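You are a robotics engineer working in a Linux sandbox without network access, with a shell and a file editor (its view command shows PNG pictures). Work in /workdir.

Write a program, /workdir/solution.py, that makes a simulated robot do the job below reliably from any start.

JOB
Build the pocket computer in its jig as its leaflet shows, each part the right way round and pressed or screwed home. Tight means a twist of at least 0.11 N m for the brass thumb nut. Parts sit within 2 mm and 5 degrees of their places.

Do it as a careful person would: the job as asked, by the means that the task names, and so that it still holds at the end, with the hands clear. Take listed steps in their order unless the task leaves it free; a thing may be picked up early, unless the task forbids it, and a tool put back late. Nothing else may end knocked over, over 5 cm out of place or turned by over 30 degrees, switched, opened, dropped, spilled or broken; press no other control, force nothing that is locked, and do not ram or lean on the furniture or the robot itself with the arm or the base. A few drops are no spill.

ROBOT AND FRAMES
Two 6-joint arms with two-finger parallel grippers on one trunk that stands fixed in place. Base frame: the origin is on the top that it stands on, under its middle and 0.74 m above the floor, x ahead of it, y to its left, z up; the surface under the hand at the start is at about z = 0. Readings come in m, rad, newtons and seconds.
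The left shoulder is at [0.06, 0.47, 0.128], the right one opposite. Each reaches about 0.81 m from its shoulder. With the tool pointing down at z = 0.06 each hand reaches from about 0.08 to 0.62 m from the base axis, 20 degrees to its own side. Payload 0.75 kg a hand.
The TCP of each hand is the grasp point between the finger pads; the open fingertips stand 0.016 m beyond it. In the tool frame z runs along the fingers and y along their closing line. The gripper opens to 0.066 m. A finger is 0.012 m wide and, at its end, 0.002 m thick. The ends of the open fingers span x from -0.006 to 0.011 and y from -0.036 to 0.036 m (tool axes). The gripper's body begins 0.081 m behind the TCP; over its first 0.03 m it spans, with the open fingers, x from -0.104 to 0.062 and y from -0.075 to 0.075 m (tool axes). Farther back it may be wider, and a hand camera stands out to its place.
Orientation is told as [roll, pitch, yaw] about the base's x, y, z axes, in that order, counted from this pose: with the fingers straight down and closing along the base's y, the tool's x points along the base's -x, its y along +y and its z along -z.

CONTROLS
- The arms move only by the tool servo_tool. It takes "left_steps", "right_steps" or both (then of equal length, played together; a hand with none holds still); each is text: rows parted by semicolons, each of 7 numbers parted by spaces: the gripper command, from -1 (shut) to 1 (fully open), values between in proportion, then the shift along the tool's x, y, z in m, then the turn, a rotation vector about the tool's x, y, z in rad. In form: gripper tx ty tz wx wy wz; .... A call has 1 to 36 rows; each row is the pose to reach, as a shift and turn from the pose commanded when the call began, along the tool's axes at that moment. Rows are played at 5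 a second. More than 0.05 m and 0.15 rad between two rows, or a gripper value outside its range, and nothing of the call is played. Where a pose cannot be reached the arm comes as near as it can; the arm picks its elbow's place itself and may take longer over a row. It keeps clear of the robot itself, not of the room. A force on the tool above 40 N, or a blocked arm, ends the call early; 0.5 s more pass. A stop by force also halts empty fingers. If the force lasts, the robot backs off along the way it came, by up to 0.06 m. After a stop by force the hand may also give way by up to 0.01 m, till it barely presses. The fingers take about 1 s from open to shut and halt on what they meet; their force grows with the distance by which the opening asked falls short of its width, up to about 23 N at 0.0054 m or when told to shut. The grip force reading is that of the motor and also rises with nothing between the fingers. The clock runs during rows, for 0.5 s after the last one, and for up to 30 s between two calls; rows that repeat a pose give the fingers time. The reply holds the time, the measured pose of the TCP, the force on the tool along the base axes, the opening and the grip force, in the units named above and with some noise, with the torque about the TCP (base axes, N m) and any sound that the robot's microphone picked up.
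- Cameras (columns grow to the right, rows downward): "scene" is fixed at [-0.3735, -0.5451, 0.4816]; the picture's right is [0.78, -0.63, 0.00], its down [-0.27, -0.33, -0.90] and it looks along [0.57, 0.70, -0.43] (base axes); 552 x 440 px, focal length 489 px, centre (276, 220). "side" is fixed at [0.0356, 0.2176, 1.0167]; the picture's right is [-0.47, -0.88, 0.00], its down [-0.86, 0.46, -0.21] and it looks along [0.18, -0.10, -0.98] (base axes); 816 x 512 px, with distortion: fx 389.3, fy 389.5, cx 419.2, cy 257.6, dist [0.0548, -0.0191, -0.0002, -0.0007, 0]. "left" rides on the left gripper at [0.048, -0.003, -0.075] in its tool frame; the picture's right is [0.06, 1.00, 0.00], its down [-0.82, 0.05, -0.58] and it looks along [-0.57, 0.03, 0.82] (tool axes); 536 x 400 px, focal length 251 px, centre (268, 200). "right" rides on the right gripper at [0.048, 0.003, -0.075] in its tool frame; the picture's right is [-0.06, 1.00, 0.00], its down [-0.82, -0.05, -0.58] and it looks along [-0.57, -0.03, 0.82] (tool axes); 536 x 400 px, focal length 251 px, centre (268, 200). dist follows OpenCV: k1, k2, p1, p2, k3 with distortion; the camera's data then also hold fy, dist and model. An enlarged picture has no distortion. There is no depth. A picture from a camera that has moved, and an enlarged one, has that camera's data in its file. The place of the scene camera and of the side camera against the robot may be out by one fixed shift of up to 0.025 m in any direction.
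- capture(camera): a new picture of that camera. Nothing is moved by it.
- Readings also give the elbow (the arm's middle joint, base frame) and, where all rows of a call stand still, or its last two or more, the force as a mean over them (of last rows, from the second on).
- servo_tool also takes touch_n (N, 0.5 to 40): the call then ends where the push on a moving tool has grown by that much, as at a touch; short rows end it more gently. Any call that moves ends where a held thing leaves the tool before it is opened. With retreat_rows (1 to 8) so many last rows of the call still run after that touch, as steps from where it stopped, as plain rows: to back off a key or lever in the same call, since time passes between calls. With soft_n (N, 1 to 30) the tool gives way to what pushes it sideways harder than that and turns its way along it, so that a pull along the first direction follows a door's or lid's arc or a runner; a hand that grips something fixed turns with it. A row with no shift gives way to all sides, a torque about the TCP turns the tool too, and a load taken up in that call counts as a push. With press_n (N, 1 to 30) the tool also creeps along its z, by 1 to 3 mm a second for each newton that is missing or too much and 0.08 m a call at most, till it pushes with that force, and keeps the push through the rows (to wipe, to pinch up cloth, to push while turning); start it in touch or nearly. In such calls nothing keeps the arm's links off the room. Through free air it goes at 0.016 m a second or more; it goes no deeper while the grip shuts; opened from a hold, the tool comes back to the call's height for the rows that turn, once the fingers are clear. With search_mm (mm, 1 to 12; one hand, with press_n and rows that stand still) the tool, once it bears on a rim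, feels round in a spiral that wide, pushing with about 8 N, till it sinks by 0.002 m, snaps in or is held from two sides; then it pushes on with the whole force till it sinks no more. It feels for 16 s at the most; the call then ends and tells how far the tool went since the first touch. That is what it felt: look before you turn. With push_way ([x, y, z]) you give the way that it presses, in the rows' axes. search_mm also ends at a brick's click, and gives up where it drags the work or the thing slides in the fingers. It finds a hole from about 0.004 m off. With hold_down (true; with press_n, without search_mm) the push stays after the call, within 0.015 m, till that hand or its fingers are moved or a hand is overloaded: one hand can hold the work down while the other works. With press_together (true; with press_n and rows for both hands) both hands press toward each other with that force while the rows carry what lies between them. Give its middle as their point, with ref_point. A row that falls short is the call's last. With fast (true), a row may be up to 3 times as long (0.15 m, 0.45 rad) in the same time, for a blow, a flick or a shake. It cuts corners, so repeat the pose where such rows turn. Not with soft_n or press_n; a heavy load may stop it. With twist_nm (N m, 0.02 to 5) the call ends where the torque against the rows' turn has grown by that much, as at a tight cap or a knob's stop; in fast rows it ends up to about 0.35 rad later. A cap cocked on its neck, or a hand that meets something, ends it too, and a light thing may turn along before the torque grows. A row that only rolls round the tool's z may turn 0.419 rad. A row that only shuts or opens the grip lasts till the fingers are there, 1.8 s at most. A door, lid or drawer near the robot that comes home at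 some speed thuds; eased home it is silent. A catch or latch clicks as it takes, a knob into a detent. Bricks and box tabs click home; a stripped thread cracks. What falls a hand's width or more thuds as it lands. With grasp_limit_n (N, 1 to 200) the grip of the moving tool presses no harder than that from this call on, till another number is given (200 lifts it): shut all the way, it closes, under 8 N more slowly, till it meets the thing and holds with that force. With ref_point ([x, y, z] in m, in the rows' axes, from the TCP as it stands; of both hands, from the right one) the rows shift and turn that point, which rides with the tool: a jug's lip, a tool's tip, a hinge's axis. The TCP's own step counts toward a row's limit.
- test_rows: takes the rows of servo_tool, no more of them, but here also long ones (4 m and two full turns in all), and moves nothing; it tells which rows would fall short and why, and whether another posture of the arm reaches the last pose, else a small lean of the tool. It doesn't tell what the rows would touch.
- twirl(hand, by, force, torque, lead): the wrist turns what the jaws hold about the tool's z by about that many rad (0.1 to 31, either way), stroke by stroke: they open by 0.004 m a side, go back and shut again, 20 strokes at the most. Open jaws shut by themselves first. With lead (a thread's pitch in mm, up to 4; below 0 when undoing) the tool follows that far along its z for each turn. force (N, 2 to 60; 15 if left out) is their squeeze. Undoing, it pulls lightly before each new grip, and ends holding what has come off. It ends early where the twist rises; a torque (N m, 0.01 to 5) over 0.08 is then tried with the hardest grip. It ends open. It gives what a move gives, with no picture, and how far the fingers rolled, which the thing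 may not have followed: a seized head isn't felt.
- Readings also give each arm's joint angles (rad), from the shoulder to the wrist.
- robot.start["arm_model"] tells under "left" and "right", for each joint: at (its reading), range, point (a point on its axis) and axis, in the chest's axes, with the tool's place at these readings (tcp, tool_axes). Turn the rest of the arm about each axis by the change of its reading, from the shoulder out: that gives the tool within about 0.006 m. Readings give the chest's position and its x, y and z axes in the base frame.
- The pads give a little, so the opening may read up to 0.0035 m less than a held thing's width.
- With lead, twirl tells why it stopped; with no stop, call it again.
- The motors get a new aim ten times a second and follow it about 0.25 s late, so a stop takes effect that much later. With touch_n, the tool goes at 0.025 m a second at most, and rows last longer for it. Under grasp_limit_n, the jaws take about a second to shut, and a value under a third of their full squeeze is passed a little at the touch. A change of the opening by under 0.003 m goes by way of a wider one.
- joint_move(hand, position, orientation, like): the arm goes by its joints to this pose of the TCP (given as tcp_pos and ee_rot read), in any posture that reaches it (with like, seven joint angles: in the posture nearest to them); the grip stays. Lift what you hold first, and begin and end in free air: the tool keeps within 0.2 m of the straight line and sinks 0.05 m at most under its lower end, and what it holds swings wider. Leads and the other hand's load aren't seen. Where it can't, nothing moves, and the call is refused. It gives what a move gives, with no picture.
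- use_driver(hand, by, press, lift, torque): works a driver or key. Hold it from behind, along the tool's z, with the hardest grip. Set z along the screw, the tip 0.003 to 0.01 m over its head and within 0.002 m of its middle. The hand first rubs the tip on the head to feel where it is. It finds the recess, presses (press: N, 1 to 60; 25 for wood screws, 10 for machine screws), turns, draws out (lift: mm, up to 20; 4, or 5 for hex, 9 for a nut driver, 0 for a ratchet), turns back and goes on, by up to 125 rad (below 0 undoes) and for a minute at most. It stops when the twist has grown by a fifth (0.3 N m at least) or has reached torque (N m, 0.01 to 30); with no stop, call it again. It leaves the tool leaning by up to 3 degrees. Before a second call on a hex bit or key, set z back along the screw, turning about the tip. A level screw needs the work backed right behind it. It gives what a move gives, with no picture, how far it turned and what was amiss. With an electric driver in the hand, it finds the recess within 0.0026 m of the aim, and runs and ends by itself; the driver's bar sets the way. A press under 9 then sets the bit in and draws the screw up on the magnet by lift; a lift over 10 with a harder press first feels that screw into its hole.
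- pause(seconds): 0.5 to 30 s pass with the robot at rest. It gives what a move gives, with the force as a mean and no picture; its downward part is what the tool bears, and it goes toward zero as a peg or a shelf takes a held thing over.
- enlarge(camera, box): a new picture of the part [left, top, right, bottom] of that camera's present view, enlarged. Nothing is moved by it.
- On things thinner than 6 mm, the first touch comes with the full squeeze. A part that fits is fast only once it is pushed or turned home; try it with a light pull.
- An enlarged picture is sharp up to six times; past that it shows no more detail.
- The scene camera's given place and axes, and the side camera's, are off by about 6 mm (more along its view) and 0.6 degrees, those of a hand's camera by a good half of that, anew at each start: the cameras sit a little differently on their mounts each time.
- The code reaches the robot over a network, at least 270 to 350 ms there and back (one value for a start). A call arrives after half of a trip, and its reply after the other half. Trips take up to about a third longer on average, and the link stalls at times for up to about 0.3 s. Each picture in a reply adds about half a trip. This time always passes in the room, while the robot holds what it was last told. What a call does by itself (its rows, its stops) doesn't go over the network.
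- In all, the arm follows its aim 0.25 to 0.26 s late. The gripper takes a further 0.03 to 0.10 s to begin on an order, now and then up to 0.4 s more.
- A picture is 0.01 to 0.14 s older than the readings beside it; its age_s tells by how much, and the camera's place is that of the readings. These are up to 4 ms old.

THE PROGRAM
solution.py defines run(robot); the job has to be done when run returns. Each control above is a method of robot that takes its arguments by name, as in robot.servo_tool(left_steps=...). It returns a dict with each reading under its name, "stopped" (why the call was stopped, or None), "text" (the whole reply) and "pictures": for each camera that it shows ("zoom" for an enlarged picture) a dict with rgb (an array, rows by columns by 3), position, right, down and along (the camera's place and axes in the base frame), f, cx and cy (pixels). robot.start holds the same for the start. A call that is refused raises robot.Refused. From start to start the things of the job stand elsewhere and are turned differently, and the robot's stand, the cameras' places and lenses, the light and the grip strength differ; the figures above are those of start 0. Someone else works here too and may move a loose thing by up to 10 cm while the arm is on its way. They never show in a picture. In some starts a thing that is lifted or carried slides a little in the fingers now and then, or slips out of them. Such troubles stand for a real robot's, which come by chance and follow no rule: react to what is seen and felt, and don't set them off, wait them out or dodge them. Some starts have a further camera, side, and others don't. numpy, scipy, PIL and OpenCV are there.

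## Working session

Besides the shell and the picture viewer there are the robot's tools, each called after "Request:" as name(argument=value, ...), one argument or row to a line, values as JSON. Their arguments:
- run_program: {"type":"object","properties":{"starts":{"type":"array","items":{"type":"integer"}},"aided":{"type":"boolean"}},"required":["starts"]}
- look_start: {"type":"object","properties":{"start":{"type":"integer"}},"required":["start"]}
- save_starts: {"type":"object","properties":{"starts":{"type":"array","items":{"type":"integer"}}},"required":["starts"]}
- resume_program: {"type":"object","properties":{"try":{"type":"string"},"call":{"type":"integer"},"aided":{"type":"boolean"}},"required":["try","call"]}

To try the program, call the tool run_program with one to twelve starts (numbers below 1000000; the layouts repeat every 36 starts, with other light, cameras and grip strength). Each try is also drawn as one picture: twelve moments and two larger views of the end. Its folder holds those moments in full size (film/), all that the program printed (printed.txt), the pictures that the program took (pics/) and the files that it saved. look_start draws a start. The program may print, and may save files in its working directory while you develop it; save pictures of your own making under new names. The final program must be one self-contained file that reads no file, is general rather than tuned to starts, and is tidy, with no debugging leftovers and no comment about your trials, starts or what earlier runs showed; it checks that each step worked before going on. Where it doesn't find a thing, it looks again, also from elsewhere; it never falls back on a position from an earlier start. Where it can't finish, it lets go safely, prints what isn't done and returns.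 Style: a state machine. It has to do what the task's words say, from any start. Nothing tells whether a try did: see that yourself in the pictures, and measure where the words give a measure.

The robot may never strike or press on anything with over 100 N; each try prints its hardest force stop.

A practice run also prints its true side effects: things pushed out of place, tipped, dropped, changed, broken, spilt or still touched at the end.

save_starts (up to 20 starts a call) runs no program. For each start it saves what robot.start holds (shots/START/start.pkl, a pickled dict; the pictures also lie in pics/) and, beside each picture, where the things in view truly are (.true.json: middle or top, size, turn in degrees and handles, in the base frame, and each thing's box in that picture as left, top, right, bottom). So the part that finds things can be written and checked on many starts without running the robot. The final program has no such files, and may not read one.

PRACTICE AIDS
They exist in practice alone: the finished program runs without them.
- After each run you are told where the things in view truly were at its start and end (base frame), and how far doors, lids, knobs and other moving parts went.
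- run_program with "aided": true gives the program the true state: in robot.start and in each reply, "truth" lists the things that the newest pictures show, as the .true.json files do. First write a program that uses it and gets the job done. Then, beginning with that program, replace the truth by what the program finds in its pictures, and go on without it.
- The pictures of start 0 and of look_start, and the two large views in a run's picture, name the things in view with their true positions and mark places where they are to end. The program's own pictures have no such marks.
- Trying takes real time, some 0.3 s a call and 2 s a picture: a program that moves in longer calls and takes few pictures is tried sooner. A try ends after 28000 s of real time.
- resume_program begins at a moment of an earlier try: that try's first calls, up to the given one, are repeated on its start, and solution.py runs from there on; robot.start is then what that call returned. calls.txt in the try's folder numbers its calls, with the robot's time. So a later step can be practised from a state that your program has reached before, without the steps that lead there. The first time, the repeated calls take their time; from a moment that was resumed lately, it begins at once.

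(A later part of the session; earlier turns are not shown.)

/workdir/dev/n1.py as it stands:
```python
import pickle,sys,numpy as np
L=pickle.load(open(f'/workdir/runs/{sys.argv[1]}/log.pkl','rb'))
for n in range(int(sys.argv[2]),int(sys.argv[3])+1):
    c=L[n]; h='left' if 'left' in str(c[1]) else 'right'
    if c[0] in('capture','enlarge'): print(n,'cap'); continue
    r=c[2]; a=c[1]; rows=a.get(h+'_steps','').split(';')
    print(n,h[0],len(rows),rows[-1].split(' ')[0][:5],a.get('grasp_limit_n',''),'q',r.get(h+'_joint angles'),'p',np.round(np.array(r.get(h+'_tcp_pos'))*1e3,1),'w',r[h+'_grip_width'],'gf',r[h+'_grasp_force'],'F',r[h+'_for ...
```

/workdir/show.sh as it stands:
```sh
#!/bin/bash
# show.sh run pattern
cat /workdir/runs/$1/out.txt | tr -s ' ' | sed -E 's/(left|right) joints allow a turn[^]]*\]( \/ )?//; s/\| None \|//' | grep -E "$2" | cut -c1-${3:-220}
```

```bash
cd /workdir; ./show.sh 021_start25 '^#(44[0-9]|4[5-9][0-9]|5[0-3][0-9]) ' 200; python dev/n1.py 021_start25 452 462; echo; ./show.sh 021_start15 '^#(49[5-9]|50[0-9]|51[0-5]) ' 200
```

```text
#441 jig [0.00 s0.87 n763 l0.00 v0.00 f0.0] [ 0.16 0.33 0.27 0.4 -0.15 -0.3 ] o180
#441 base back shell [0.00 s0.87 n765 l0.00 v0.00 f0.0] [ 0.01 0.01 -0. -0. 0. -0.07] o181
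#441 STATE State.TAKE brass thumb nut 
#443 follow brass thumb nut [0.84 s0.74 n38 l0.96 v1.00 f1.0] [ 1.09 1.75 -0.03 -0.01 -0.04 -0. ] o182
#445 follow brass thumb nut [0.73 s0.55 n58 l0.97 v1.00 f1.0] [ 0.23 0.22 -0.07 0.06 0.09 -0. ] o183
#447 push 4 [-0.76 1.5 -0.38 -0.05 0.03 0.17] F[0. 0. 6.] Mz -0.04 w25.3 
#448 push 7 [-0.86 1.6 -0.38 0.06 0.15 -0.23] F[-0. -3. 10.] Mz -0.09 w25.3 
#449 felt 0.49 0.43 
#450 follow brass thumb nut [0.66 s0.45 n64 l0.97 v1.00 f1.0] [-0.71 -0.3 -0.04 0.01 0.02 -0. ] o184
#450 take miss [-0.57 2.13 0.2 0.02 0.23 -0.15] 
#452 push 4 [-0.54 -0.12 -4.81 0.19 0.3 -0.24] F[-0. -1. 2.] Mz -0.03 w25.3 
#453 push 4 [-0.05 0.6 -3.31 0.07 0.42 -0.01] F[1. 1. 3.] Mz 0.13 w25.3 
#454 push 4 [ 0.05 -0.49 -1.01 0.59 0.47 -0.07] F[-1. -0. 2.] Mz -0.02 w25.3 
#455 push 4 [ 0.04 0.02 0.09 0.47 0.47 -0.01] F[-1. -1. 7.] Mz -0.01 w25.0 
#456 push 4 [0.14 0.02 0.09 0.47 0.19 0.05] F[ 0. -4. 11.] Mz 0.07 w25.0 
#457 push 7 [0.14 0.22 0.09 0.47 0.19 0.05] F[-0. -1. 14.] Mz -0.02 w24.6 
#458 felt 0.13 0.52 
#459 follow brass thumb nut [0.69 s0.48 n64 l0.97 v1.00 f1.0] [ 0.34 0.05 -0. -0. 0.02 0. ] o185
#459 take miss [1.02 1.2 0.14 0.18 0.24 0.06] 
#460 closed 0.00 
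#460 SETBACK the fingers did not close on the brass thumb nut 
#460 STATE State.RECOVER brass thumb nut 
#460 truth [('humb nut', [0.245, 0.062, 0.037], [0.032, 0.043], -160.0, 0), ('humb nut', [0.167, -0.168, 0.007], [-0.003, 0.017], 6.0, 90)] 
#464 STATE State.FIND brass thumb nut 
#466 discover brass thumb nut [0.52 s0.41 n27 l0.66 v1.00 f1.0] [ 168.44 -172.35 -0.74] o186
#466 discover brass thumb nut [0.46 s0.32 n25 l0.65 v1.00 f1.0] [ 166.96 -172.41 2.2 ] o187
#468 discover brass thumb nut [0.51 s0.44 n16 l0.59 v1.00 f1.0] [ 173.34 -173. 0.12] o188
#468 discover brass thumb nut [0.50 s0.40 n15 l0.61 v1.00 f1.0] [ 172.39 -172.33 2.1 ] o189
#471 discover brass thumb nut [0.58 s0.45 n22 l0.73 v1.00 f1.0] [ 167.36 -168.37 0.35] o190
#471 discover brass thumb nut [0.59 s0.48 n23 l0.73 v1.00 f1.0] [ 167.47 -168.61 0.57] o191
#471 STATE State.SURVEY brass thumb nut 
#520 discover screen unit [0.97 s1.00 n108 l0.94 v0.65 f1.0] [346.29 224.48 -1.26] o192
#520 discover keyboard unit [0.95 s0.99 n216 l0.91 v0.78 f1.0] [ 376. -315.49 2.3 ] o193
#520 discover brass thumb nut [0.73 s0.75 n16 l0.72 v1.00 f1.0] [ 166.87 -173.12 2.42] o194
#520 STATE State.PLAN brass thumb nut 
#520 plan right 0 0.00 False [ 166.87 -173.12 2.42] [247.74 -50.78 31.9 ] 
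#522 jig [0.00 s0.90 n748 l0.00 v0.00 f0.0] [ 0.35 0.58 -0.25 0.45 -0.13 -0.22] o195
#522 base back shell [0.00 s0.90 n727 l0.00 v0.00 f0.0] [-0.01 -0.01 -0. -0. 0. -0.04] o196
#522 STATE State.TAKE brass thumb nut 
#524 follow brass thumb nut [0.51 s0.35 n37 l0.74 v1.00 f1.0] [ 1.92 2.89 -0.01 -0.01 -0.01 -0. ] o197
#524 SETBACK the brass thumb nut is not where it was 
#524 STATE State.RECOVER brass thumb nut 
#524 truth [('humb nut', [0.245, 0.062, 0.037], [0.032, 0.043], -160.0, 0), ('humb nut', [0.167, -0.168, 0.007], [-0.003, 0.017], 6.0, 90)] 
#528 STATE State.FIND brass thumb nut 
#530 discover brass thumb nut [0.43 s0.32 n25 l0.59 v1.00 f1.0] [ 169.8 -168.68 0.09] o198
#530 discover brass thumb nut [0.49 s0.39 n28 l0.60 v1.00 f1.0] [ 169.2 -173.23 3.53] o199
#532 discover brass thumb nut [0.60 s0.50 n12 l0.72 v1.00 f1.0] [ 167.47 -170.6 -0.02] o200
#532 STATE State.PLAN brass thumb nut 
#532 plan right 0 0.00 False [ 167.47 -170.6 -0.02] [247.7 -50.77 31.9 ] 
#534 jig [0.00 s0.88 n750 l0.00 v0.00 f0.0] [ 0.53 0.33 -0.04 0.41 -0.14 -0.21] o201
#534 base back shell [0.00 s0.88 n740 l0.00 v0.00 f0.0] [-0.01 0.01 -0. -0. -0. -0.06] o202
#534 STATE State.TAKE brass thumb nut 
#536 follow brass thumb nut [0.48 s0.33 n39 l0.70 v1.00 f1.0] [ 0.72 0.44 0. -0.02 0. -0. ] o203
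#536 SETBACK the brass thumb nut is not where it was 
#536 STATE State.RECOVER brass thumb nut 
#536 truth [('humb nut', [0.245, 0.062, 0.037], [0.032, 0.043], -160.0, 0), ('humb nut', [0.167, -0.168, 0.007], [-0.003, 0.017], 6.0, 90)] 
452 r 3 -0.24  q [1.361, 0.094, 0.0, 2.213, 0.007, 0.841, 1.342] p [ 122.9 -168.6   19.5] w 0.0253 gf 0.0 F [0.7, -1.2, 1.2] 
453 r 3 -0.24  q [1.361, 0.099, 0.0, 2.215, 0.01, 0.834, 1.342] p [ 122.4 -167.9   18. ] w 0.0253 gf 0.2 F [0.8, 1.2, 3.2] 
454 r 3 -0.24  q [1.361, 0.106, 0.0, 2.215, 0.01, 0.836, 1.342] p [ 122.3 -169.    15.7] w 0.0253 gf 0.1 F [-1.1, -0.5, 1.5] 
455 r 3 -0.24  q [1.361, 0.11, 0.0, 2.215, 0.01, 0.831, 1.342] p [ 122.3 -168.5   14.6] w 0.025 gf 0.1 F [0.4, -1.7, 8.0] 
456 r 3 -0.24  q [1.367, 0.11, 0.0, 2.215, 0.003, 0.831, 1.353] p [ 122.2 -168.5   14.6] w 0.025 gf 0.1 F [-0.5, -4.0, 11.1] 
457 r 3 -0.24  q [1.367, 0.11, 0.0, 2.215, 0.003, 0.831, 1.353] p [ 122.2 -168.3   14.6] w 0.0246 gf 0.1 F [0.1, -1.6, 13.5] 
458 r 3 -0.24  q [1.367, 0.108, 0.0, 2.215, 0.007, 0.826, 1.351] p [ 121.9 -167.3   14.8] w 0.0253 gf 0.0 F [-0.3, 4.6, -2.4] 
459 cap
460 r 2 -1.00 200 q [1.367, 0.108, 0.0, 2.217, 0.007, 0.826, 1.351] p [ 121.8 -167.5   14.9] w 0.0 gf 23.7 F [1.2, 3.2, -1.6] 
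461 r 1   q [1.367, 0.108, 0.0, 2.217, 0.007, 0.826, 1.351] p [ 121.8 -167.6   14.9] w 0.0 gf 22.9 F [0.8, 2.4, -1.8] 
462 r 2 -0.78  q [1.367, 0.108, 0.0, 2.217, 0.007, 0.826, 1.351] p [ 121.8 -167.7   14.9] w 0.0061 gf 0.1 F [0.7, 3.4, -1.9] 

#495 jig [0.00 s0.74 n593 l0.00 v0.00 f0.0] [-0.04 0.54 -0.48 0.21 -0.08 0.02] o202
#495 INSPECT brass thumb nut [0.91 s0.93 n42 l0.89 v1.00 f1.0] [-0.22 -0.25 0.13 0.02 0.04 -0. ] 0 o203
#495 truth [('humb nut', [0.448, -0.144, 0.006], [0.0, 0.011], 52.0, 0), ('humb nut', [0.245, 0.062, 0.037], [0.032, 0.043], -144.0, 0)] 
#495 STATE State.NEXT_PART brass thumb nut 
#495 STATE State.PLAN brass thumb nut 
#495 plan right 0 0.00 False [ 443.37 -140. 1.47] [238.47 -46.63 31.9 ] 
#498 jig [0.00 s0.82 n791 l0.00 v0.00 f0.0] [-0.02 -0.02 -0.38 0.38 -0.26 -0.22] o204
#498 base back shell [0.00 s0.90 n774 l0.00 v0.00 f0.0] [-0. -0. -0. 0. -0. -0.01] o205
#498 STATE State.TAKE brass thumb nut 
#501 follow brass thumb nut [0.92 s0.89 n36 l0.95 v1.00 f1.0] [ 0.34 0.34 -0.02 0.03 -0.05 0. ] o206
#503 follow brass thumb nut [0.84 s0.72 n53 l0.98 v1.00 f1.0] [ 0.62 0.41 0.03 0.03 0.06 -0. ] o207
#505 push 4 [ 0.79 0.02 -3.47 0.14 0.14 -0.14] F[2. 1. 6.] Mz 0.03 w25.2 
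#506 push 7 [ 0.8 0.01 -3.38 0.26 0.13 0.03] F[ 0. -0. 9.] Mz 0.19 w25.2 
#507 felt 3.60 3.63 
#507 SETBACK the fingers did not come down beside the brass thumb nut 
#507 STATE State.RECOVER brass thumb nut 
#507 truth [('humb nut', [0.448, -0.144, 0.006], [0.0, 0.011], 52.0, 0), ('humb nut', [0.245, 0.062, 0.037], [0.032, 0.043], -144.0, 0)] 
#511 STATE State.FIND brass thumb nut 
#513 discover brass thumb nut [0.98 s1.00 n27 l0.95 v1.00 f1.0] [ 443.5 -139.49 -0.14] o208
#513 STATE State.PLAN brass thumb nut 
#513 plan right 0 0.00 False [ 443.5 -139.49 -0.14] [238.46 -46.63 31.9 ] 
#515 jig [0.00 s0.76 n534 l0.00 v0.00 f0.0] [ 0.26 0.2 -0.17 0.05 0.09 -0.25] o209
#515 base back shell [0.00 s0.81 n647 l0.00 v0.00 f0.0] [ 0.01 -0.02 0. 0. 0. -0.02] o210
#515 STATE State.TAKE brass thumb nut 
```

```bash
cd /workdir && ls && ls runs | tail -30 && wc -l dev/{geom,solids,vision,models,arm,finder,bench,parts,seeing,planner,handling,job}.py && cat dev/parts.py
```

```text
__pycache__
build.py
built.py
dev
dev_018
ds
mont.py
ovm.py
pics
runs
shots
show.sh
solution.py
start0
tab.py
018_start2
018_start30
018_start4
018_start9
019_start11
019_start14
019_start21
019_start29
019_start5
019_start7
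019_start8
019_start9
020_start10
020_start11
020_start18
020_start3
020_start31
020_start32
020_start5
020_start6
021_start12
021_start15
021_start17
021_start19
021_start20
021_start22
021_start23
021_start24
021_start25
021_start26
    74 dev/geom.py
   118 dev/solids.py
   173 dev/vision.py
   121 dev/models.py
   278 dev/arm.py
   119 dev/finder.py
   212 dev/bench.py
    97 dev/parts.py
   169 dev/seeing.py
   137 dev/planner.py
   413 dev/handling.py
   197 dev/job.py
  2108 total
from bench import *

# ---------------------------------------------------------------------------- the parts and their seats

LOOSE, SNAP, THREAD = "loose", "snap", "thread"
ANY_WAY = 15 * DEG
TILTS = (0, 10, -10, 20, -20, 30, -30)


class Hold:
    """A way to hold a part: the tool's pose in the part's frame, and the width between the fingers."""

    def __init__(self, height, yaw, width, tilt, tip, shift=0):
        rotation = turn((0, tilt * DEG, 0)) @ TOOL_DOWN
        self.tool = (flat_pose(shift * MM, 0, (height + 5 * math.sin(abs(tilt) * DEG)) * MM, yaw * DEG)
                     @ pose(rotation, -rotation @ tip))
        self.width, self.tilt, self.cost = width * MM, tilt, (tilt / 12) ** 2
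        self.opening = min(self.width + 0.010, OPEN)
        self.grounded = height == 0


class Part(Thing):
    """A part of the computer. Lengths are in mm.

    It rests on `base`, at the place `seat` in the jig. It is still free at the height `rim` above its seat, has
    found its way in below the height `entry`, and comes down `aside` to pass what stands next to the seat.
    Each grip, and the place to press on it, is the height of the fingertips, the yaw of the tool and the width
    between the fingers. Spare grips, which have a shift along the part as well, only serve to move it on the
    bench. A catch takes less than `force`. A landmark helps to place other parts once it is in."""

    def __init__(self, name, shape, base, seat, fastening=LOOSE, rim=0.0, entry=0.0, aside=0.0, grips=(), spares=(),
                 press=None, force=0, period=2 * math.pi, repeat=0.0, landmark=True):
        super().__init__(name, shape, period)
        self.base, self.seat, self.fastening = base, flat_pose(*np.array(seat) * MM), fastening
        self.rim, self.entry, self.aside, self.repeat = rim * MM, entry * MM, aside * MM, repeat * MM
        self.force, self.landmark, self.small = force, landmark, self.pattern.radius < 0.022
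        tip = FINGERTIP * (fastening != THREAD, 1, 1)
        self.holds = [Hold(height, yaw + flip, width, tilt, tip) for height, yaw, width in grips
                      for flip in (0, 180) for tilt in TILTS]
        self.spares = [Hold(height, yaw + flip, width, tilt, tip, side * shift) for height, yaw, width, shift in spares
                       for side in (SIDES if shift else (0,)) for flip in (0, 180) for tilt in TILTS]
        self.presses = [Hold(press[0], press[1] + flip, press[2], 0, tip) for flip in (0, 180) if press]
        self.spin = 5 if period == ANY_WAY else None        # the turn that cannot be seen, as an index into a step
        self.play = spread((5, 5, 3), (0.7, 0.7, 4))        # how far it may be from where it was seen from afar
        self.built_in, self.doubt, self.not_at = None, None, []

    def narrowed(self, doubt):
        """A covariance without the turn that cannot be seen on a round part."""
        doubt = doubt.copy()
        if self.spin is not None:
            doubt[self.spin], doubt[:, self.spin], doubt[self.spin, self.spin] = 0, 0, 1e-10
        return doubt

    def turns(self):
        """The turns that leave the part as it is."""
        return [flat_pose(0, 0, 0, yaw) for yaw in np.arange(0, 6.28, self.period)]

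    def home(self):
        """Its seat in the jig, as its base really lies."""
        return self.base.built_in @ inv(self.base.seat) @ self.seat

    def covers(self, other):
        """Whether this part, in its seat, hides all of another one."""
        corners = apply(inv(self.seat) @ other.seat, other.shape.corners)
        return (other.seat[2, 3] < self.seat[2, 3] and (corners[:, :2] > self.shape.low[:2]).all()
                and (corners[:, :2] < self.shape.high[:2]).all())

    def rests_on(self, other):
        return self is other or (self.base is not None and self.base.rests_on(other))


def kit():
    """The back shell, and after it the parts in the leaflet's order."""
    shell = Part("back shell", shell_shape(), None, (0, 0, 0))
    shell.built_in = shell.seat
    board = Part("main board", board_shape(), shell, (0, 30, 12.9), LOOSE, 7.5, 2,
                 grips=[(0, 0, 50)], spares=[(0, 0, 50, 28)])
    processor = Part("processor module", processor_shape(), board, (-28, 27, 14.9), SNAP, 3, 5,
                     grips=[(1.5, 90, 44)], spares=[(1.5, 0, 30, 0), (1.5, 0, 30, 12)], press=(4.8, 90, 35), force=10)
    sink = Part("copper heat sink", sink_shape(), board, (-28, 27, 21), SNAP, 3.5, 5,
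                grips=[(1.5, 0, 28), (1.5, 90, 28)], press=(10, 0, 11), force=10, period=90 * DEG, landmark=False)
    speaker = Part("round speaker", speaker_shape(), board, (30, 27, 14.9), LOOSE, 4, 1.8,
                   grips=[(6, 90, 28)], period=ANY_WAY, landmark=False)
    cells = [Part("lithium cell", cell_shape(), shell, (x, -33, 11.4), SNAP, 15, 10.5,
                  grips=[(3.5, 0, 18)], spares=[(3.5, 90, 49.5, 0), (3.5, 0, 18, 14)], press=(18, 90, 24), force=18,
                  landmark=False) for x in (-28, 28)]
    for cell in cells:
        cell.spin, cell.play = 3, spread((5, 5, 4), (0, 8, 5))
    frame = Part("middle frame", frame_shape(), shell, (0, 0, 8.9), LOOSE, 15, 1.8,
                 grips=[(17, 0, 16)], spares=[(17, 0, 16, 25)])
    nuts = [Part("brass thumb nut", nut_shape(), shell, (x, 0, 31.9), THREAD, 9.5, 6.8,
                 grips=[(0, 0, 15)], period=ANY_WAY, landmark=False) for x in STUDS]
    screen = Part("screen unit", screen_shape(), frame, (0, 36, 27.9), SNAP, 4.5, 6, 3,
                  grips=[(7, 0, 56)], spares=[(4, 0, 56, 25)], press=(11, 0, 50), force=28)
    keyboard = Part("keyboard unit", keyboard_shape(), frame, (0, -36, 27.9), SNAP, 4.5, 6, -3,
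                    grips=[(7.3, 0, 56)], spares=[(4, 0, 56, 25)], press=(11, 0, 50), force=28, repeat=11)
    return [shell, board, processor, sink, speaker, *cells, frame, *nuts, screen, keyboard]
```

```bash
cd /workdir && cat dev/handling.py
```

```text
from planner import *

# ---------------------------------------------------------------------------- taking and placing

AIMS = np.array([(0, 0), (0, 0), (0, 1), (0, -1), (1, 0), (-1, 0), (0, 0), (1, 1.5), (-1, -1.5), (-1, 1.5), (1, -1.5)]) * MM
PRESS_FORCES = (7, 10, 14, 18, 23, 28)
STROKE = 2.7            # the wrist turns a nut from minus this angle to plus this angle
LIGHT_STROKES, HARD_STROKES = 6, 6
LIGHT_GRIP, HARDEST_GRIP = 5, 200       # N
TIGHT = 0.14            # N m


class Handler(Planner):
    """Handles one part at a time, as its planned move says."""

    def __init__(self, robot):
        super().__init__(robot)
        self.part, self.move, self.arm = None, None, self.arms[0]
        self.in_hand, self.as_gripped = None, None      # the held part's pose in the tool's frame, now and at first
        self.jig_surveyed, self.jig_rehearsed = None, None
        self.level, self.askew = None, False            # the height at which the part lies; whether it tipped in the grip
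        self.doubts = []

    # -- short moves

    def go(self, tool, pace=1.0):
        """Moves the tool along a short, straight way."""
        arm = self.arm
        arm.commanded()
        way = pose_step(inv(arm.tool()) @ tool)
        if norm(way[:3]) < 0.008 and norm(way[3:]) < 5 * DEG:
            waypoints = [arm.trim(tool)]
        else:
            count = 1 + int(norm(way[:3]) / 0.025)
            waypoints = [arm.reach(arm.tool() @ step_pose(way * (k + 1) / count)) for k in range(count)]
        if any(posture is None for posture in waypoints):
            raise Blocked(f"a place is out of the {arm.hand} arm's reach")
        arm.glide(waypoints, pace)

    def rise(self, height):
        """Lifts the fingertips to a height."""
        missing = height - self.arm.tip()[2]
        if missing > 0.003:
            self.go(raised(self.arm.tool(), missing))

    def withdraw(self):
        """Takes the loosened fingers up and out of the work, and opens them."""
        self.rise(self.arm.tip()[2] + 0.012)
        self.arm.ask_opening(OPEN)
        self.rise(max(CARRY_HEIGHT + 0.01, self.arm.tip()[2] + 0.005))

    def bear_down(self, tool, force):
        """Pushes down, keeping to the plumb line through a pose. Gives how far the fingertips sank."""
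        arm = self.arm
        before = arm.tip()[2]
        arm.push(arm.trim(raised(tool, before - apply(tool, FINGERTIP)[2])), force)
        note("push", force, offset(tool, arm.tool()), arm)
        return before - arm.tip()[2]

    def lower(self, tool):
        """Lets the hand down towards a pose in short steps, until something stops it or a catch snaps."""
        stalls = 0
        for _ in range(16):
            stalls = stalls + 1 if self.bear_down(tool, 4 + 3 * stalls) < 0.7 * MM else 0
            if stalls == 2 or self.arm.clicked or self.arm.tip()[2] < apply(tool, FINGERTIP)[2] - 0.006:
                break

    # -- taking

    def follow(self, shift_mm, turn_deg):
        """Looks at the loose part, which must be near where it was last seen."""
        part, view = self.part, self.arm.look()
        doubt = part.doubt + camera_doubt(inv(view.place) @ part.place, shift_mm, turn_deg)
        if self.level is not None:
            scale = np.array([1, 1, min(1.0, 0.4 * MM / math.sqrt(doubt[2, 2])), 1, 1, 1])
            part.place, doubt = raised(part.place, self.level - part.place[2, 3]), doubt * np.outer(scale, scale)
        found = self.examine(view, part, part.place, doubt)
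        note("follow", part.name, found, offset(part.place, view.place @ found.place), view, part)
        if found.score < 0.52 or found.facing < -0.3:
            raise Setback(f"the {part.name} is not where it was")
        self.adopt(view, part, found)

    def approach(self):
        """Brings the open fingers round the part, looking at it again on the way."""
        arm, part, hold = self.arm, self.part, self.move.hold
        part.place, part.doubt, arm.clicked = self.move.source, part.play, False
        self.level, self.askew = self.resting_level(part), False
        grounded = hold.grounded and self.level == 0
        arm.ask_opening(OPEN)
        self.travel(arm, arm.reach(raised(part.place @ hold.tool, CARRY_HEIGHT + 0.005 - part.place[2, 3] / 2)))
        self.follow(1, 0.2)
        arm.ask_opening(hold.opening)
        self.go(raised(part.place @ hold.tool, part.shape.high[2] + 0.006))
        self.follow(0.5, 0.2)
        for attempt in range(4):
            self.go(raised(part.place @ hold.tool, 0.003 * grounded), 1.0 if attempt else 0.5)
            if grounded:
                self.feel_bench()
            self.follow((0.3, 0.3, 0.1), 0.1)
            miss = offset(part.place @ hold.tool, arm.tool())
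            note("take miss", miss)
            if (abs(miss) < (1.3 + 20 * part.pattern.radius, 2, 1.2, 2, 2, 2.5)).all():
                break

    def feel_bench(self):
        """Sets the fingertips on the bench, which tells the part's height better than a picture does."""
        arm, part = self.arm, self.part
        tool = part.place @ self.move.hold.tool
        self.lower(tool)
        arm.relax()
        error = arm.tip()[2] - apply(tool, FINGERTIP)[2]
        note("felt", error / MM, arm.tip()[2] / MM)
        if abs(error) > 0.0035:
            raise Setback(f"the fingers did not come down beside the {part.name}")
        self.level, part.doubt = part.place[2, 3] + error, spread((1.5, 1.5, 0.1), (0.3, 0.3, 1))

    def grip(self):
        arm, part = self.arm, self.part
        before = inv(arm.tool()) @ part.place
        arm.squeeze(HARDEST_GRIP)
        note("closed", arm.opening / MM)
        if not self.holding():
            raise Setback(f"the fingers did not close on the {part.name}")
        view, tilt = self.look_at_load(before), self.wobble()
        found = self.examine(view, part, arm.tool() @ before, spread((1.2, 1.2, 0.4), (tilt, tilt, 2)))
        note("gripped", part.name, found, offset(arm.tool() @ before, view.place @ found.place), view, part)
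        self.in_hand = self.as_gripped = arm.mount() @ found.place if found.score > 0.5 else before
        part.place = None

    def holding(self):
        return -0.004 < self.arm.opening - self.move.hold.width < 0.0015

    def wobble(self):
        """By how many degrees the part may tilt in the fingers; on a small one that cannot be seen."""
        return 0.5 if self.part.small else 2.0

    def look_at_load(self, in_hand):
        """A picture of the held part. A small one gets a close-up, in which its size tells its distance."""
        view = self.arm.look()
        if self.part.small:
            self.arm.enlarge(view, apply(in_hand, self.part.shape.corners))
        return view

    def held_place(self):
        return self.arm.tool() @ self.in_hand

    def watch_load(self):
        """Looks how the part sits in the fingers, where it may have slid. Gives the picture."""
        arm, part = self.arm, self.part
        if not self.holding():
            raise Setback(f"the {part.name} slipped out of the fingers")
        view, tilt = self.look_at_load(self.in_hand), self.wobble()
        prior, pivot = arm.tool() @ self.as_gripped, pose(None, -FINGERTIP) @ self.as_gripped
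        found, moved = (self.examine(view, part, prior, camera_doubt(pivot, *doubt))
                        for doubt in (((1.0, 0.3, 1.0), (tilt, tilt, 0.5)), (2.5, 2.5 * tilt)))
        note("held", part.name, moved, found, offset(prior, view.place @ found.place), view, part)
        if moved.support > found.support + 0.15 and moved.score > 0.5:
            note("MOVED", offset(prior, view.place @ moved.place))
            self.in_hand = self.as_gripped = arm.mount() @ moved.place
        elif found.score > 0.45:
            self.in_hand = arm.mount() @ found.place
        self.askew |= max(found.score, moved.score) < 0.45 or (self.move.hold.tool @ self.in_hand)[2, 2] < math.cos(7 * DEG)
        return view

    def draw_out(self):
        """Slides the held part out from under the foot plate of an arm, if it lies so near."""
        outline = apply(self.held_place(), self.part.shape.corners)[:, :2].astype(np.float32)
        for arm in self.arms:
            foot = arm.chain.points[0, :2]
            missing = 0.125 + cv2.pointPolygonTest(cv2.convexHull(outline), foot.tolist(), True)
            if missing > 0.003:
                away = outline.mean(0) - foot
                self.go(flat_pose(*away * missing / norm(away), 0.001) @ self.arm.tool(), 0.3)

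    def carry(self, place):
        """Lifts the part and takes it over a place."""
        arm = self.arm
        if self.held_place()[2, 3] < 0.01:
            self.draw_out()
        self.rise(arm.tip()[2] + CARRY_HEIGHT - self.held_place()[2, 3])
        self.watch_load()
        height = CARRY_HEIGHT + 0.4 * self.part.pattern.radius * self.askew
        self.rise(arm.tip()[2] + height - self.held_place()[2, 3])
        goal = arm.reach(raised(place, height - place[2, 3]) @ inv(self.in_hand))
        self.travel(arm, goal, apply(self.in_hand, self.part.shape.corners))

    def let_go(self):
        self.arm.relax()
        self.part.place, self.in_hand = self.held_place(), None
        self.arm.set_opening(self.move.hold.opening - 0.003)
        self.withdraw()

    def set_down(self, spot):
        self.carry(spot)
        self.watch_load()
        self.go(raised(spot, 0.006) @ inv(self.in_hand), 0.5)
        self.lower(spot @ inv(self.in_hand))
        self.let_go()

    # -- building in

    def rehearse(self):
        """Looks at the seat with an empty hand, from the posture in which the part will hide much of it."""
        arm, part = self.arm, self.part
        seat = self.seat_of(part)
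        arm.ask_opening(OPEN)
        self.travel(arm, arm.reach(raised(seat @ self.move.hold.tool, CARRY_HEIGHT + 0.005 - seat[2, 3] / 2)))
        view = arm.look()
        loose = [(part.shape, part.place)]
        self.jig_rehearsed = self.sight_assembly(view, self.jig_surveyed, 1.2, 0.4, loose)
        if self.jig_rehearsed is None:
            raise Setback("the work does not look as it should")
        self.jig.place = self.jig_rehearsed
        self.sight_base(view, self.jig.place, part.base)

    def watch_work(self):
        """Looks at the held part and the work together. Gives the part's pose as seen from its seat."""
        view = self.watch_load()
        if self.askew and not (self.part.fastening == THREAD and self.entered(self.held_place())):
            raise Setback(f"the {self.part.name} has tipped in the fingers")
        seen = self.sight_assembly(view, self.jig_rehearsed, 0.4, 0.15, [(self.part.shape, self.held_place())])
        self.jig.place = self.jig_rehearsed if seen is None else seen
        note("misfit", offset(self.seat_of(self.part), self.held_place()))
        return inv(self.seat_of(self.part)) @ self.held_place()

    def over_seat(self, aim, height=0.0):
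        return self.seat_of(self.part) @ flat_pose(*aim, height) @ inv(self.in_hand)

    def entered(self, place):
        """Whether the part, at a place, has found its way into its seat."""
        part = self.part
        misfit = inv(self.seat_of(part)) @ place
        twist = abs((yaw_of(misfit) + part.period / 2) % part.period - part.period / 2)
        level = part.fastening == THREAD or (misfit[0, 0] if part.spin == 3 else misfit[2, 2]) > math.cos(5 * DEG)
        return norm(misfit[:2, 3]) < 0.003 and misfit[2, 3] < part.entry and (twist < 3 * DEG or part.spin == 5) and level

    def bring(self):
        """Carries the part to just over its seat."""
        part = self.part
        self.carry(self.seat_of(part) @ flat_pose(0, part.aside))
        self.watch_work()
        self.go(self.over_seat((0, part.aside), part.rim + 0.004))
        self.watch_work()

    def align(self, aim):
        """Brings the part over a point near its seat, as well as the soft joints let it."""
        part = self.part
        for attempt in range(7):
            misfit = inv(self.seat_of(part)) @ self.held_place()
            over = misfit[2, 3] - part.rim
            self.go(self.over_seat(aim, part.rim + (over if 0.002 < over < 0.0045 else 0.003)))
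            astray = apply(self.watch_work(), part.shape.corners) - part.shape.corners
            if norm(astray[:, :2] - aim, axis=1).max() < (0.7 + 0.08 * attempt) * MM + 0.003 * part.pattern.radius:
                break

    def press(self, tool, most):
        """Bears down harder and harder, until a catch snaps."""
        for force in PRESS_FORCES:
            for _ in range(3):
                if self.arm.clicked or force > most:
                    return
                if self.bear_down(tool, force) < 0.7 * MM:
                    break

    def seat(self, aim):
        """Lowers the part and presses it if it has a catch. False if it is not down in its seat."""
        arm, part = self.arm, self.part
        self.lower(self.over_seat(aim))
        if arm.clicked:
            return True
        misfit = self.watch_work()
        if part.fastening != SNAP:
            return self.entered(self.held_place())
        if misfit[2, 3] >= part.entry:
            return False
        self.press(self.over_seat(aim), part.force)
        return arm.clicked or (self.watch_work()[2, 3] < 0.0008 and self.entered(self.held_place()))

    def insert(self):
        """Puts the held part into its seat; where it lands on the rim, it is lifted and aimed anew."""
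        if not self.entered(self.held_place()):
            self.bring()
        elif self.seat(AIMS[0]):
            return
        drift = np.zeros(2)     # of the hand on its way down
        for aim in AIMS:
            self.align(aim - drift)
            if self.seat(aim - drift):
                return
            landed = (inv(self.seat_of(self.part)) @ self.held_place())[:2, 3]
            drift = np.clip(drift + 0.6 * (landed - aim), -0.002, 0.002)
            note("PECK failed", aim / MM, drift / MM)
            self.rise(self.arm.tip()[2] + 0.004)
        raise Setback(f"the {self.part.name} does not go into its seat")

    def hover(self, over):
        """Brings the hand to a pose in the jig's frame, looking at the work on the way."""
        self.travel(self.arm, self.arm.reach(raised(self.jig.place @ over, 0.037)))
        for _ in range(6):
            self.resight(1.0, 0.3)
            miss = offset(self.jig.place @ over, self.arm.tool())
            note("hover miss", miss)
            if norm(miss[:2]) < 1.2 and abs(miss[2]) < 4:
                break
            self.go(self.jig.place @ over)

    def press_home(self, part):
        """Presses on a part in its seat with the fingertips. False if no catch was heard to shut."""
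        _, self.arm, hold = min(((self.reach_cost(arm, hold, self.seat_of(part)) + 0.5 * (arm is not self.arm), arm, hold)
                                 for arm in self.arms for hold in part.presses), key=lambda option: option[0])
        arm = self.arm
        arm.ask_opening(hold.width)
        self.hover(raised(part.home() @ hold.tool, 0.008))
        tool, arm.clicked = self.seat_of(part) @ hold.tool, False
        self.lower(tool)
        self.press(tool, part.force + 4)
        arm.relax()
        self.withdraw()
        return arm.clicked

    def resight(self, shift_mm, turn_deg):
        """Looks at the work, with the part that was let go in its seat. Gives the picture."""
        view = self.arm.look()
        load = [(self.part.shape, self.seat_of(self.part))]
        seen = self.sight_assembly(view, self.jig.place, shift_mm, turn_deg, load)
        self.jig.place = self.jig.place if seen is None else seen
        return view

    def inspect(self):
        """Looks at the part that was let go, and counts it as built in if it sits in its seat."""
        part, view = self.part, self.resight(1.0, 0.3)
        seat = self.seat_of(part)
        found = self.examine(view, part, seat, spread((1.5, 1.5, 1), (self.wobble(), self.wobble(), 2)))
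        miss = offset(seat, view.place @ found.place)
        note("INSPECT", part.name, found, miss, self.open_catches(), view, part)
        down = miss[2] < (1.2 if part.fastening == THREAD else 2.2)
        if found.score > 0.5 and found.facing > -0.3 and down and norm(miss[:2]) < 1.8 and norm(miss[3:]) < 4:
            part.built_in = part.home() @ flat_pose(*miss[:2] * MM, 0, miss[5] * DEG)
        elif part.fastening == SNAP and self.open_catches() <= 0:
            part.built_in = part.home()
        else:
            raise Setback(f"the {part.name} does not sit in its seat")
        part.place = None
        self.rebuild()

    def open_catches(self):
        """How many catches should have been heard to shut during this step, and were not."""
        return (self.part.fastening == SNAP) - sum(arm.catches for arm in self.arms)

    # -- thumb nuts

    def straddle_nut(self, tolerance):
        """Sets the fingers upright round the nut, with their tips clear of the frame."""
        arm, seat = self.arm, self.seat_of(self.part)
        arm.commanded()
        for attempt in range(10):
            tool = upright(*seat[:2, 3], seat[2, 3] + 0.0042 + FINGERTIP[2], yaw_of(arm.tool()) - math.pi)
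            miss = apply(arm.tool(), FINGERTIP * UP) - apply(tool, FINGERTIP * UP)
            note("straddle", miss / MM)
            if max(norm(miss[:2]), abs(miss[2]) / 1.5) < tolerance + 0.12 * MM * attempt:
                return
            if norm(miss[:2]) > 0.0035:
                self.rise(seat[2, 3] + 0.015)
                tool = raised(tool, 0.011)
            self.go(tool)
        raise Setback("the fingers cannot be set round the nut")

    def loosen_fingers(self):
        if self.arm.command is not None:
            self.arm.relax()
        self.arm.set_opening(self.move.hold.opening)

    def regrip(self, force):
        """Lets go of the nut, turns the wrist back and grips it again."""
        self.loosen_fingers()
        self.straddle_nut(1.6 * MM)
        self.arm.roll(-STROKE)
        self.resight(0.7, 0.2)
        self.straddle_nut(0.8 * MM)
        self.arm.squeeze(force)
        if not self.holding():
            raise Setback("the fingers did not close on the nut")

    def stroke(self, hard):
        """Turns the nut as far as the wrist goes. Gives "free", "slipped" or, where its twist stopped the wrist, "tight"."""
        arm = self.arm
        self.regrip(HARDEST_GRIP if hard else LIGHT_GRIP)
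        try:
            arm.roll(STROKE, **({"step": 0.165, "twist_nm": TIGHT} if hard else {}))
        except Setback as stop:
            note("stroke stopped", hard, arm.clockwise * arm.posture[5], arm, stop)
            tight = "torque" in str(stop) and arm.opening > self.move.hold.width - 0.004
            arm.set_opening(self.move.hold.opening)
            return "tight" if tight else "slipped"
        note("stroke", hard, arm)
        return "free"

    def screw(self):
        """Runs the nut down with a light grip, then tightens it with the hardest until its twist stops the wrist."""
        part = self.part
        part.place = self.seat_of(part)
        self.arm.ask_opening(self.move.hold.opening)
        self.hover(raised(part.home() @ self.move.hold.tool, 0.02))
        for _ in range(LIGHT_STROKES):
            if self.stroke(hard=False) != "free":
                break
        results = []
        while results.count("tight") < 2 and len(results) < HARD_STROKES:
            results.append(self.stroke(hard=True))
        if "tight" not in results:
            self.doubts.append(f"a {part.name} slips in the fingers before it is felt to be tight")
        self.loosen_fingers()
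        self.withdraw()
```

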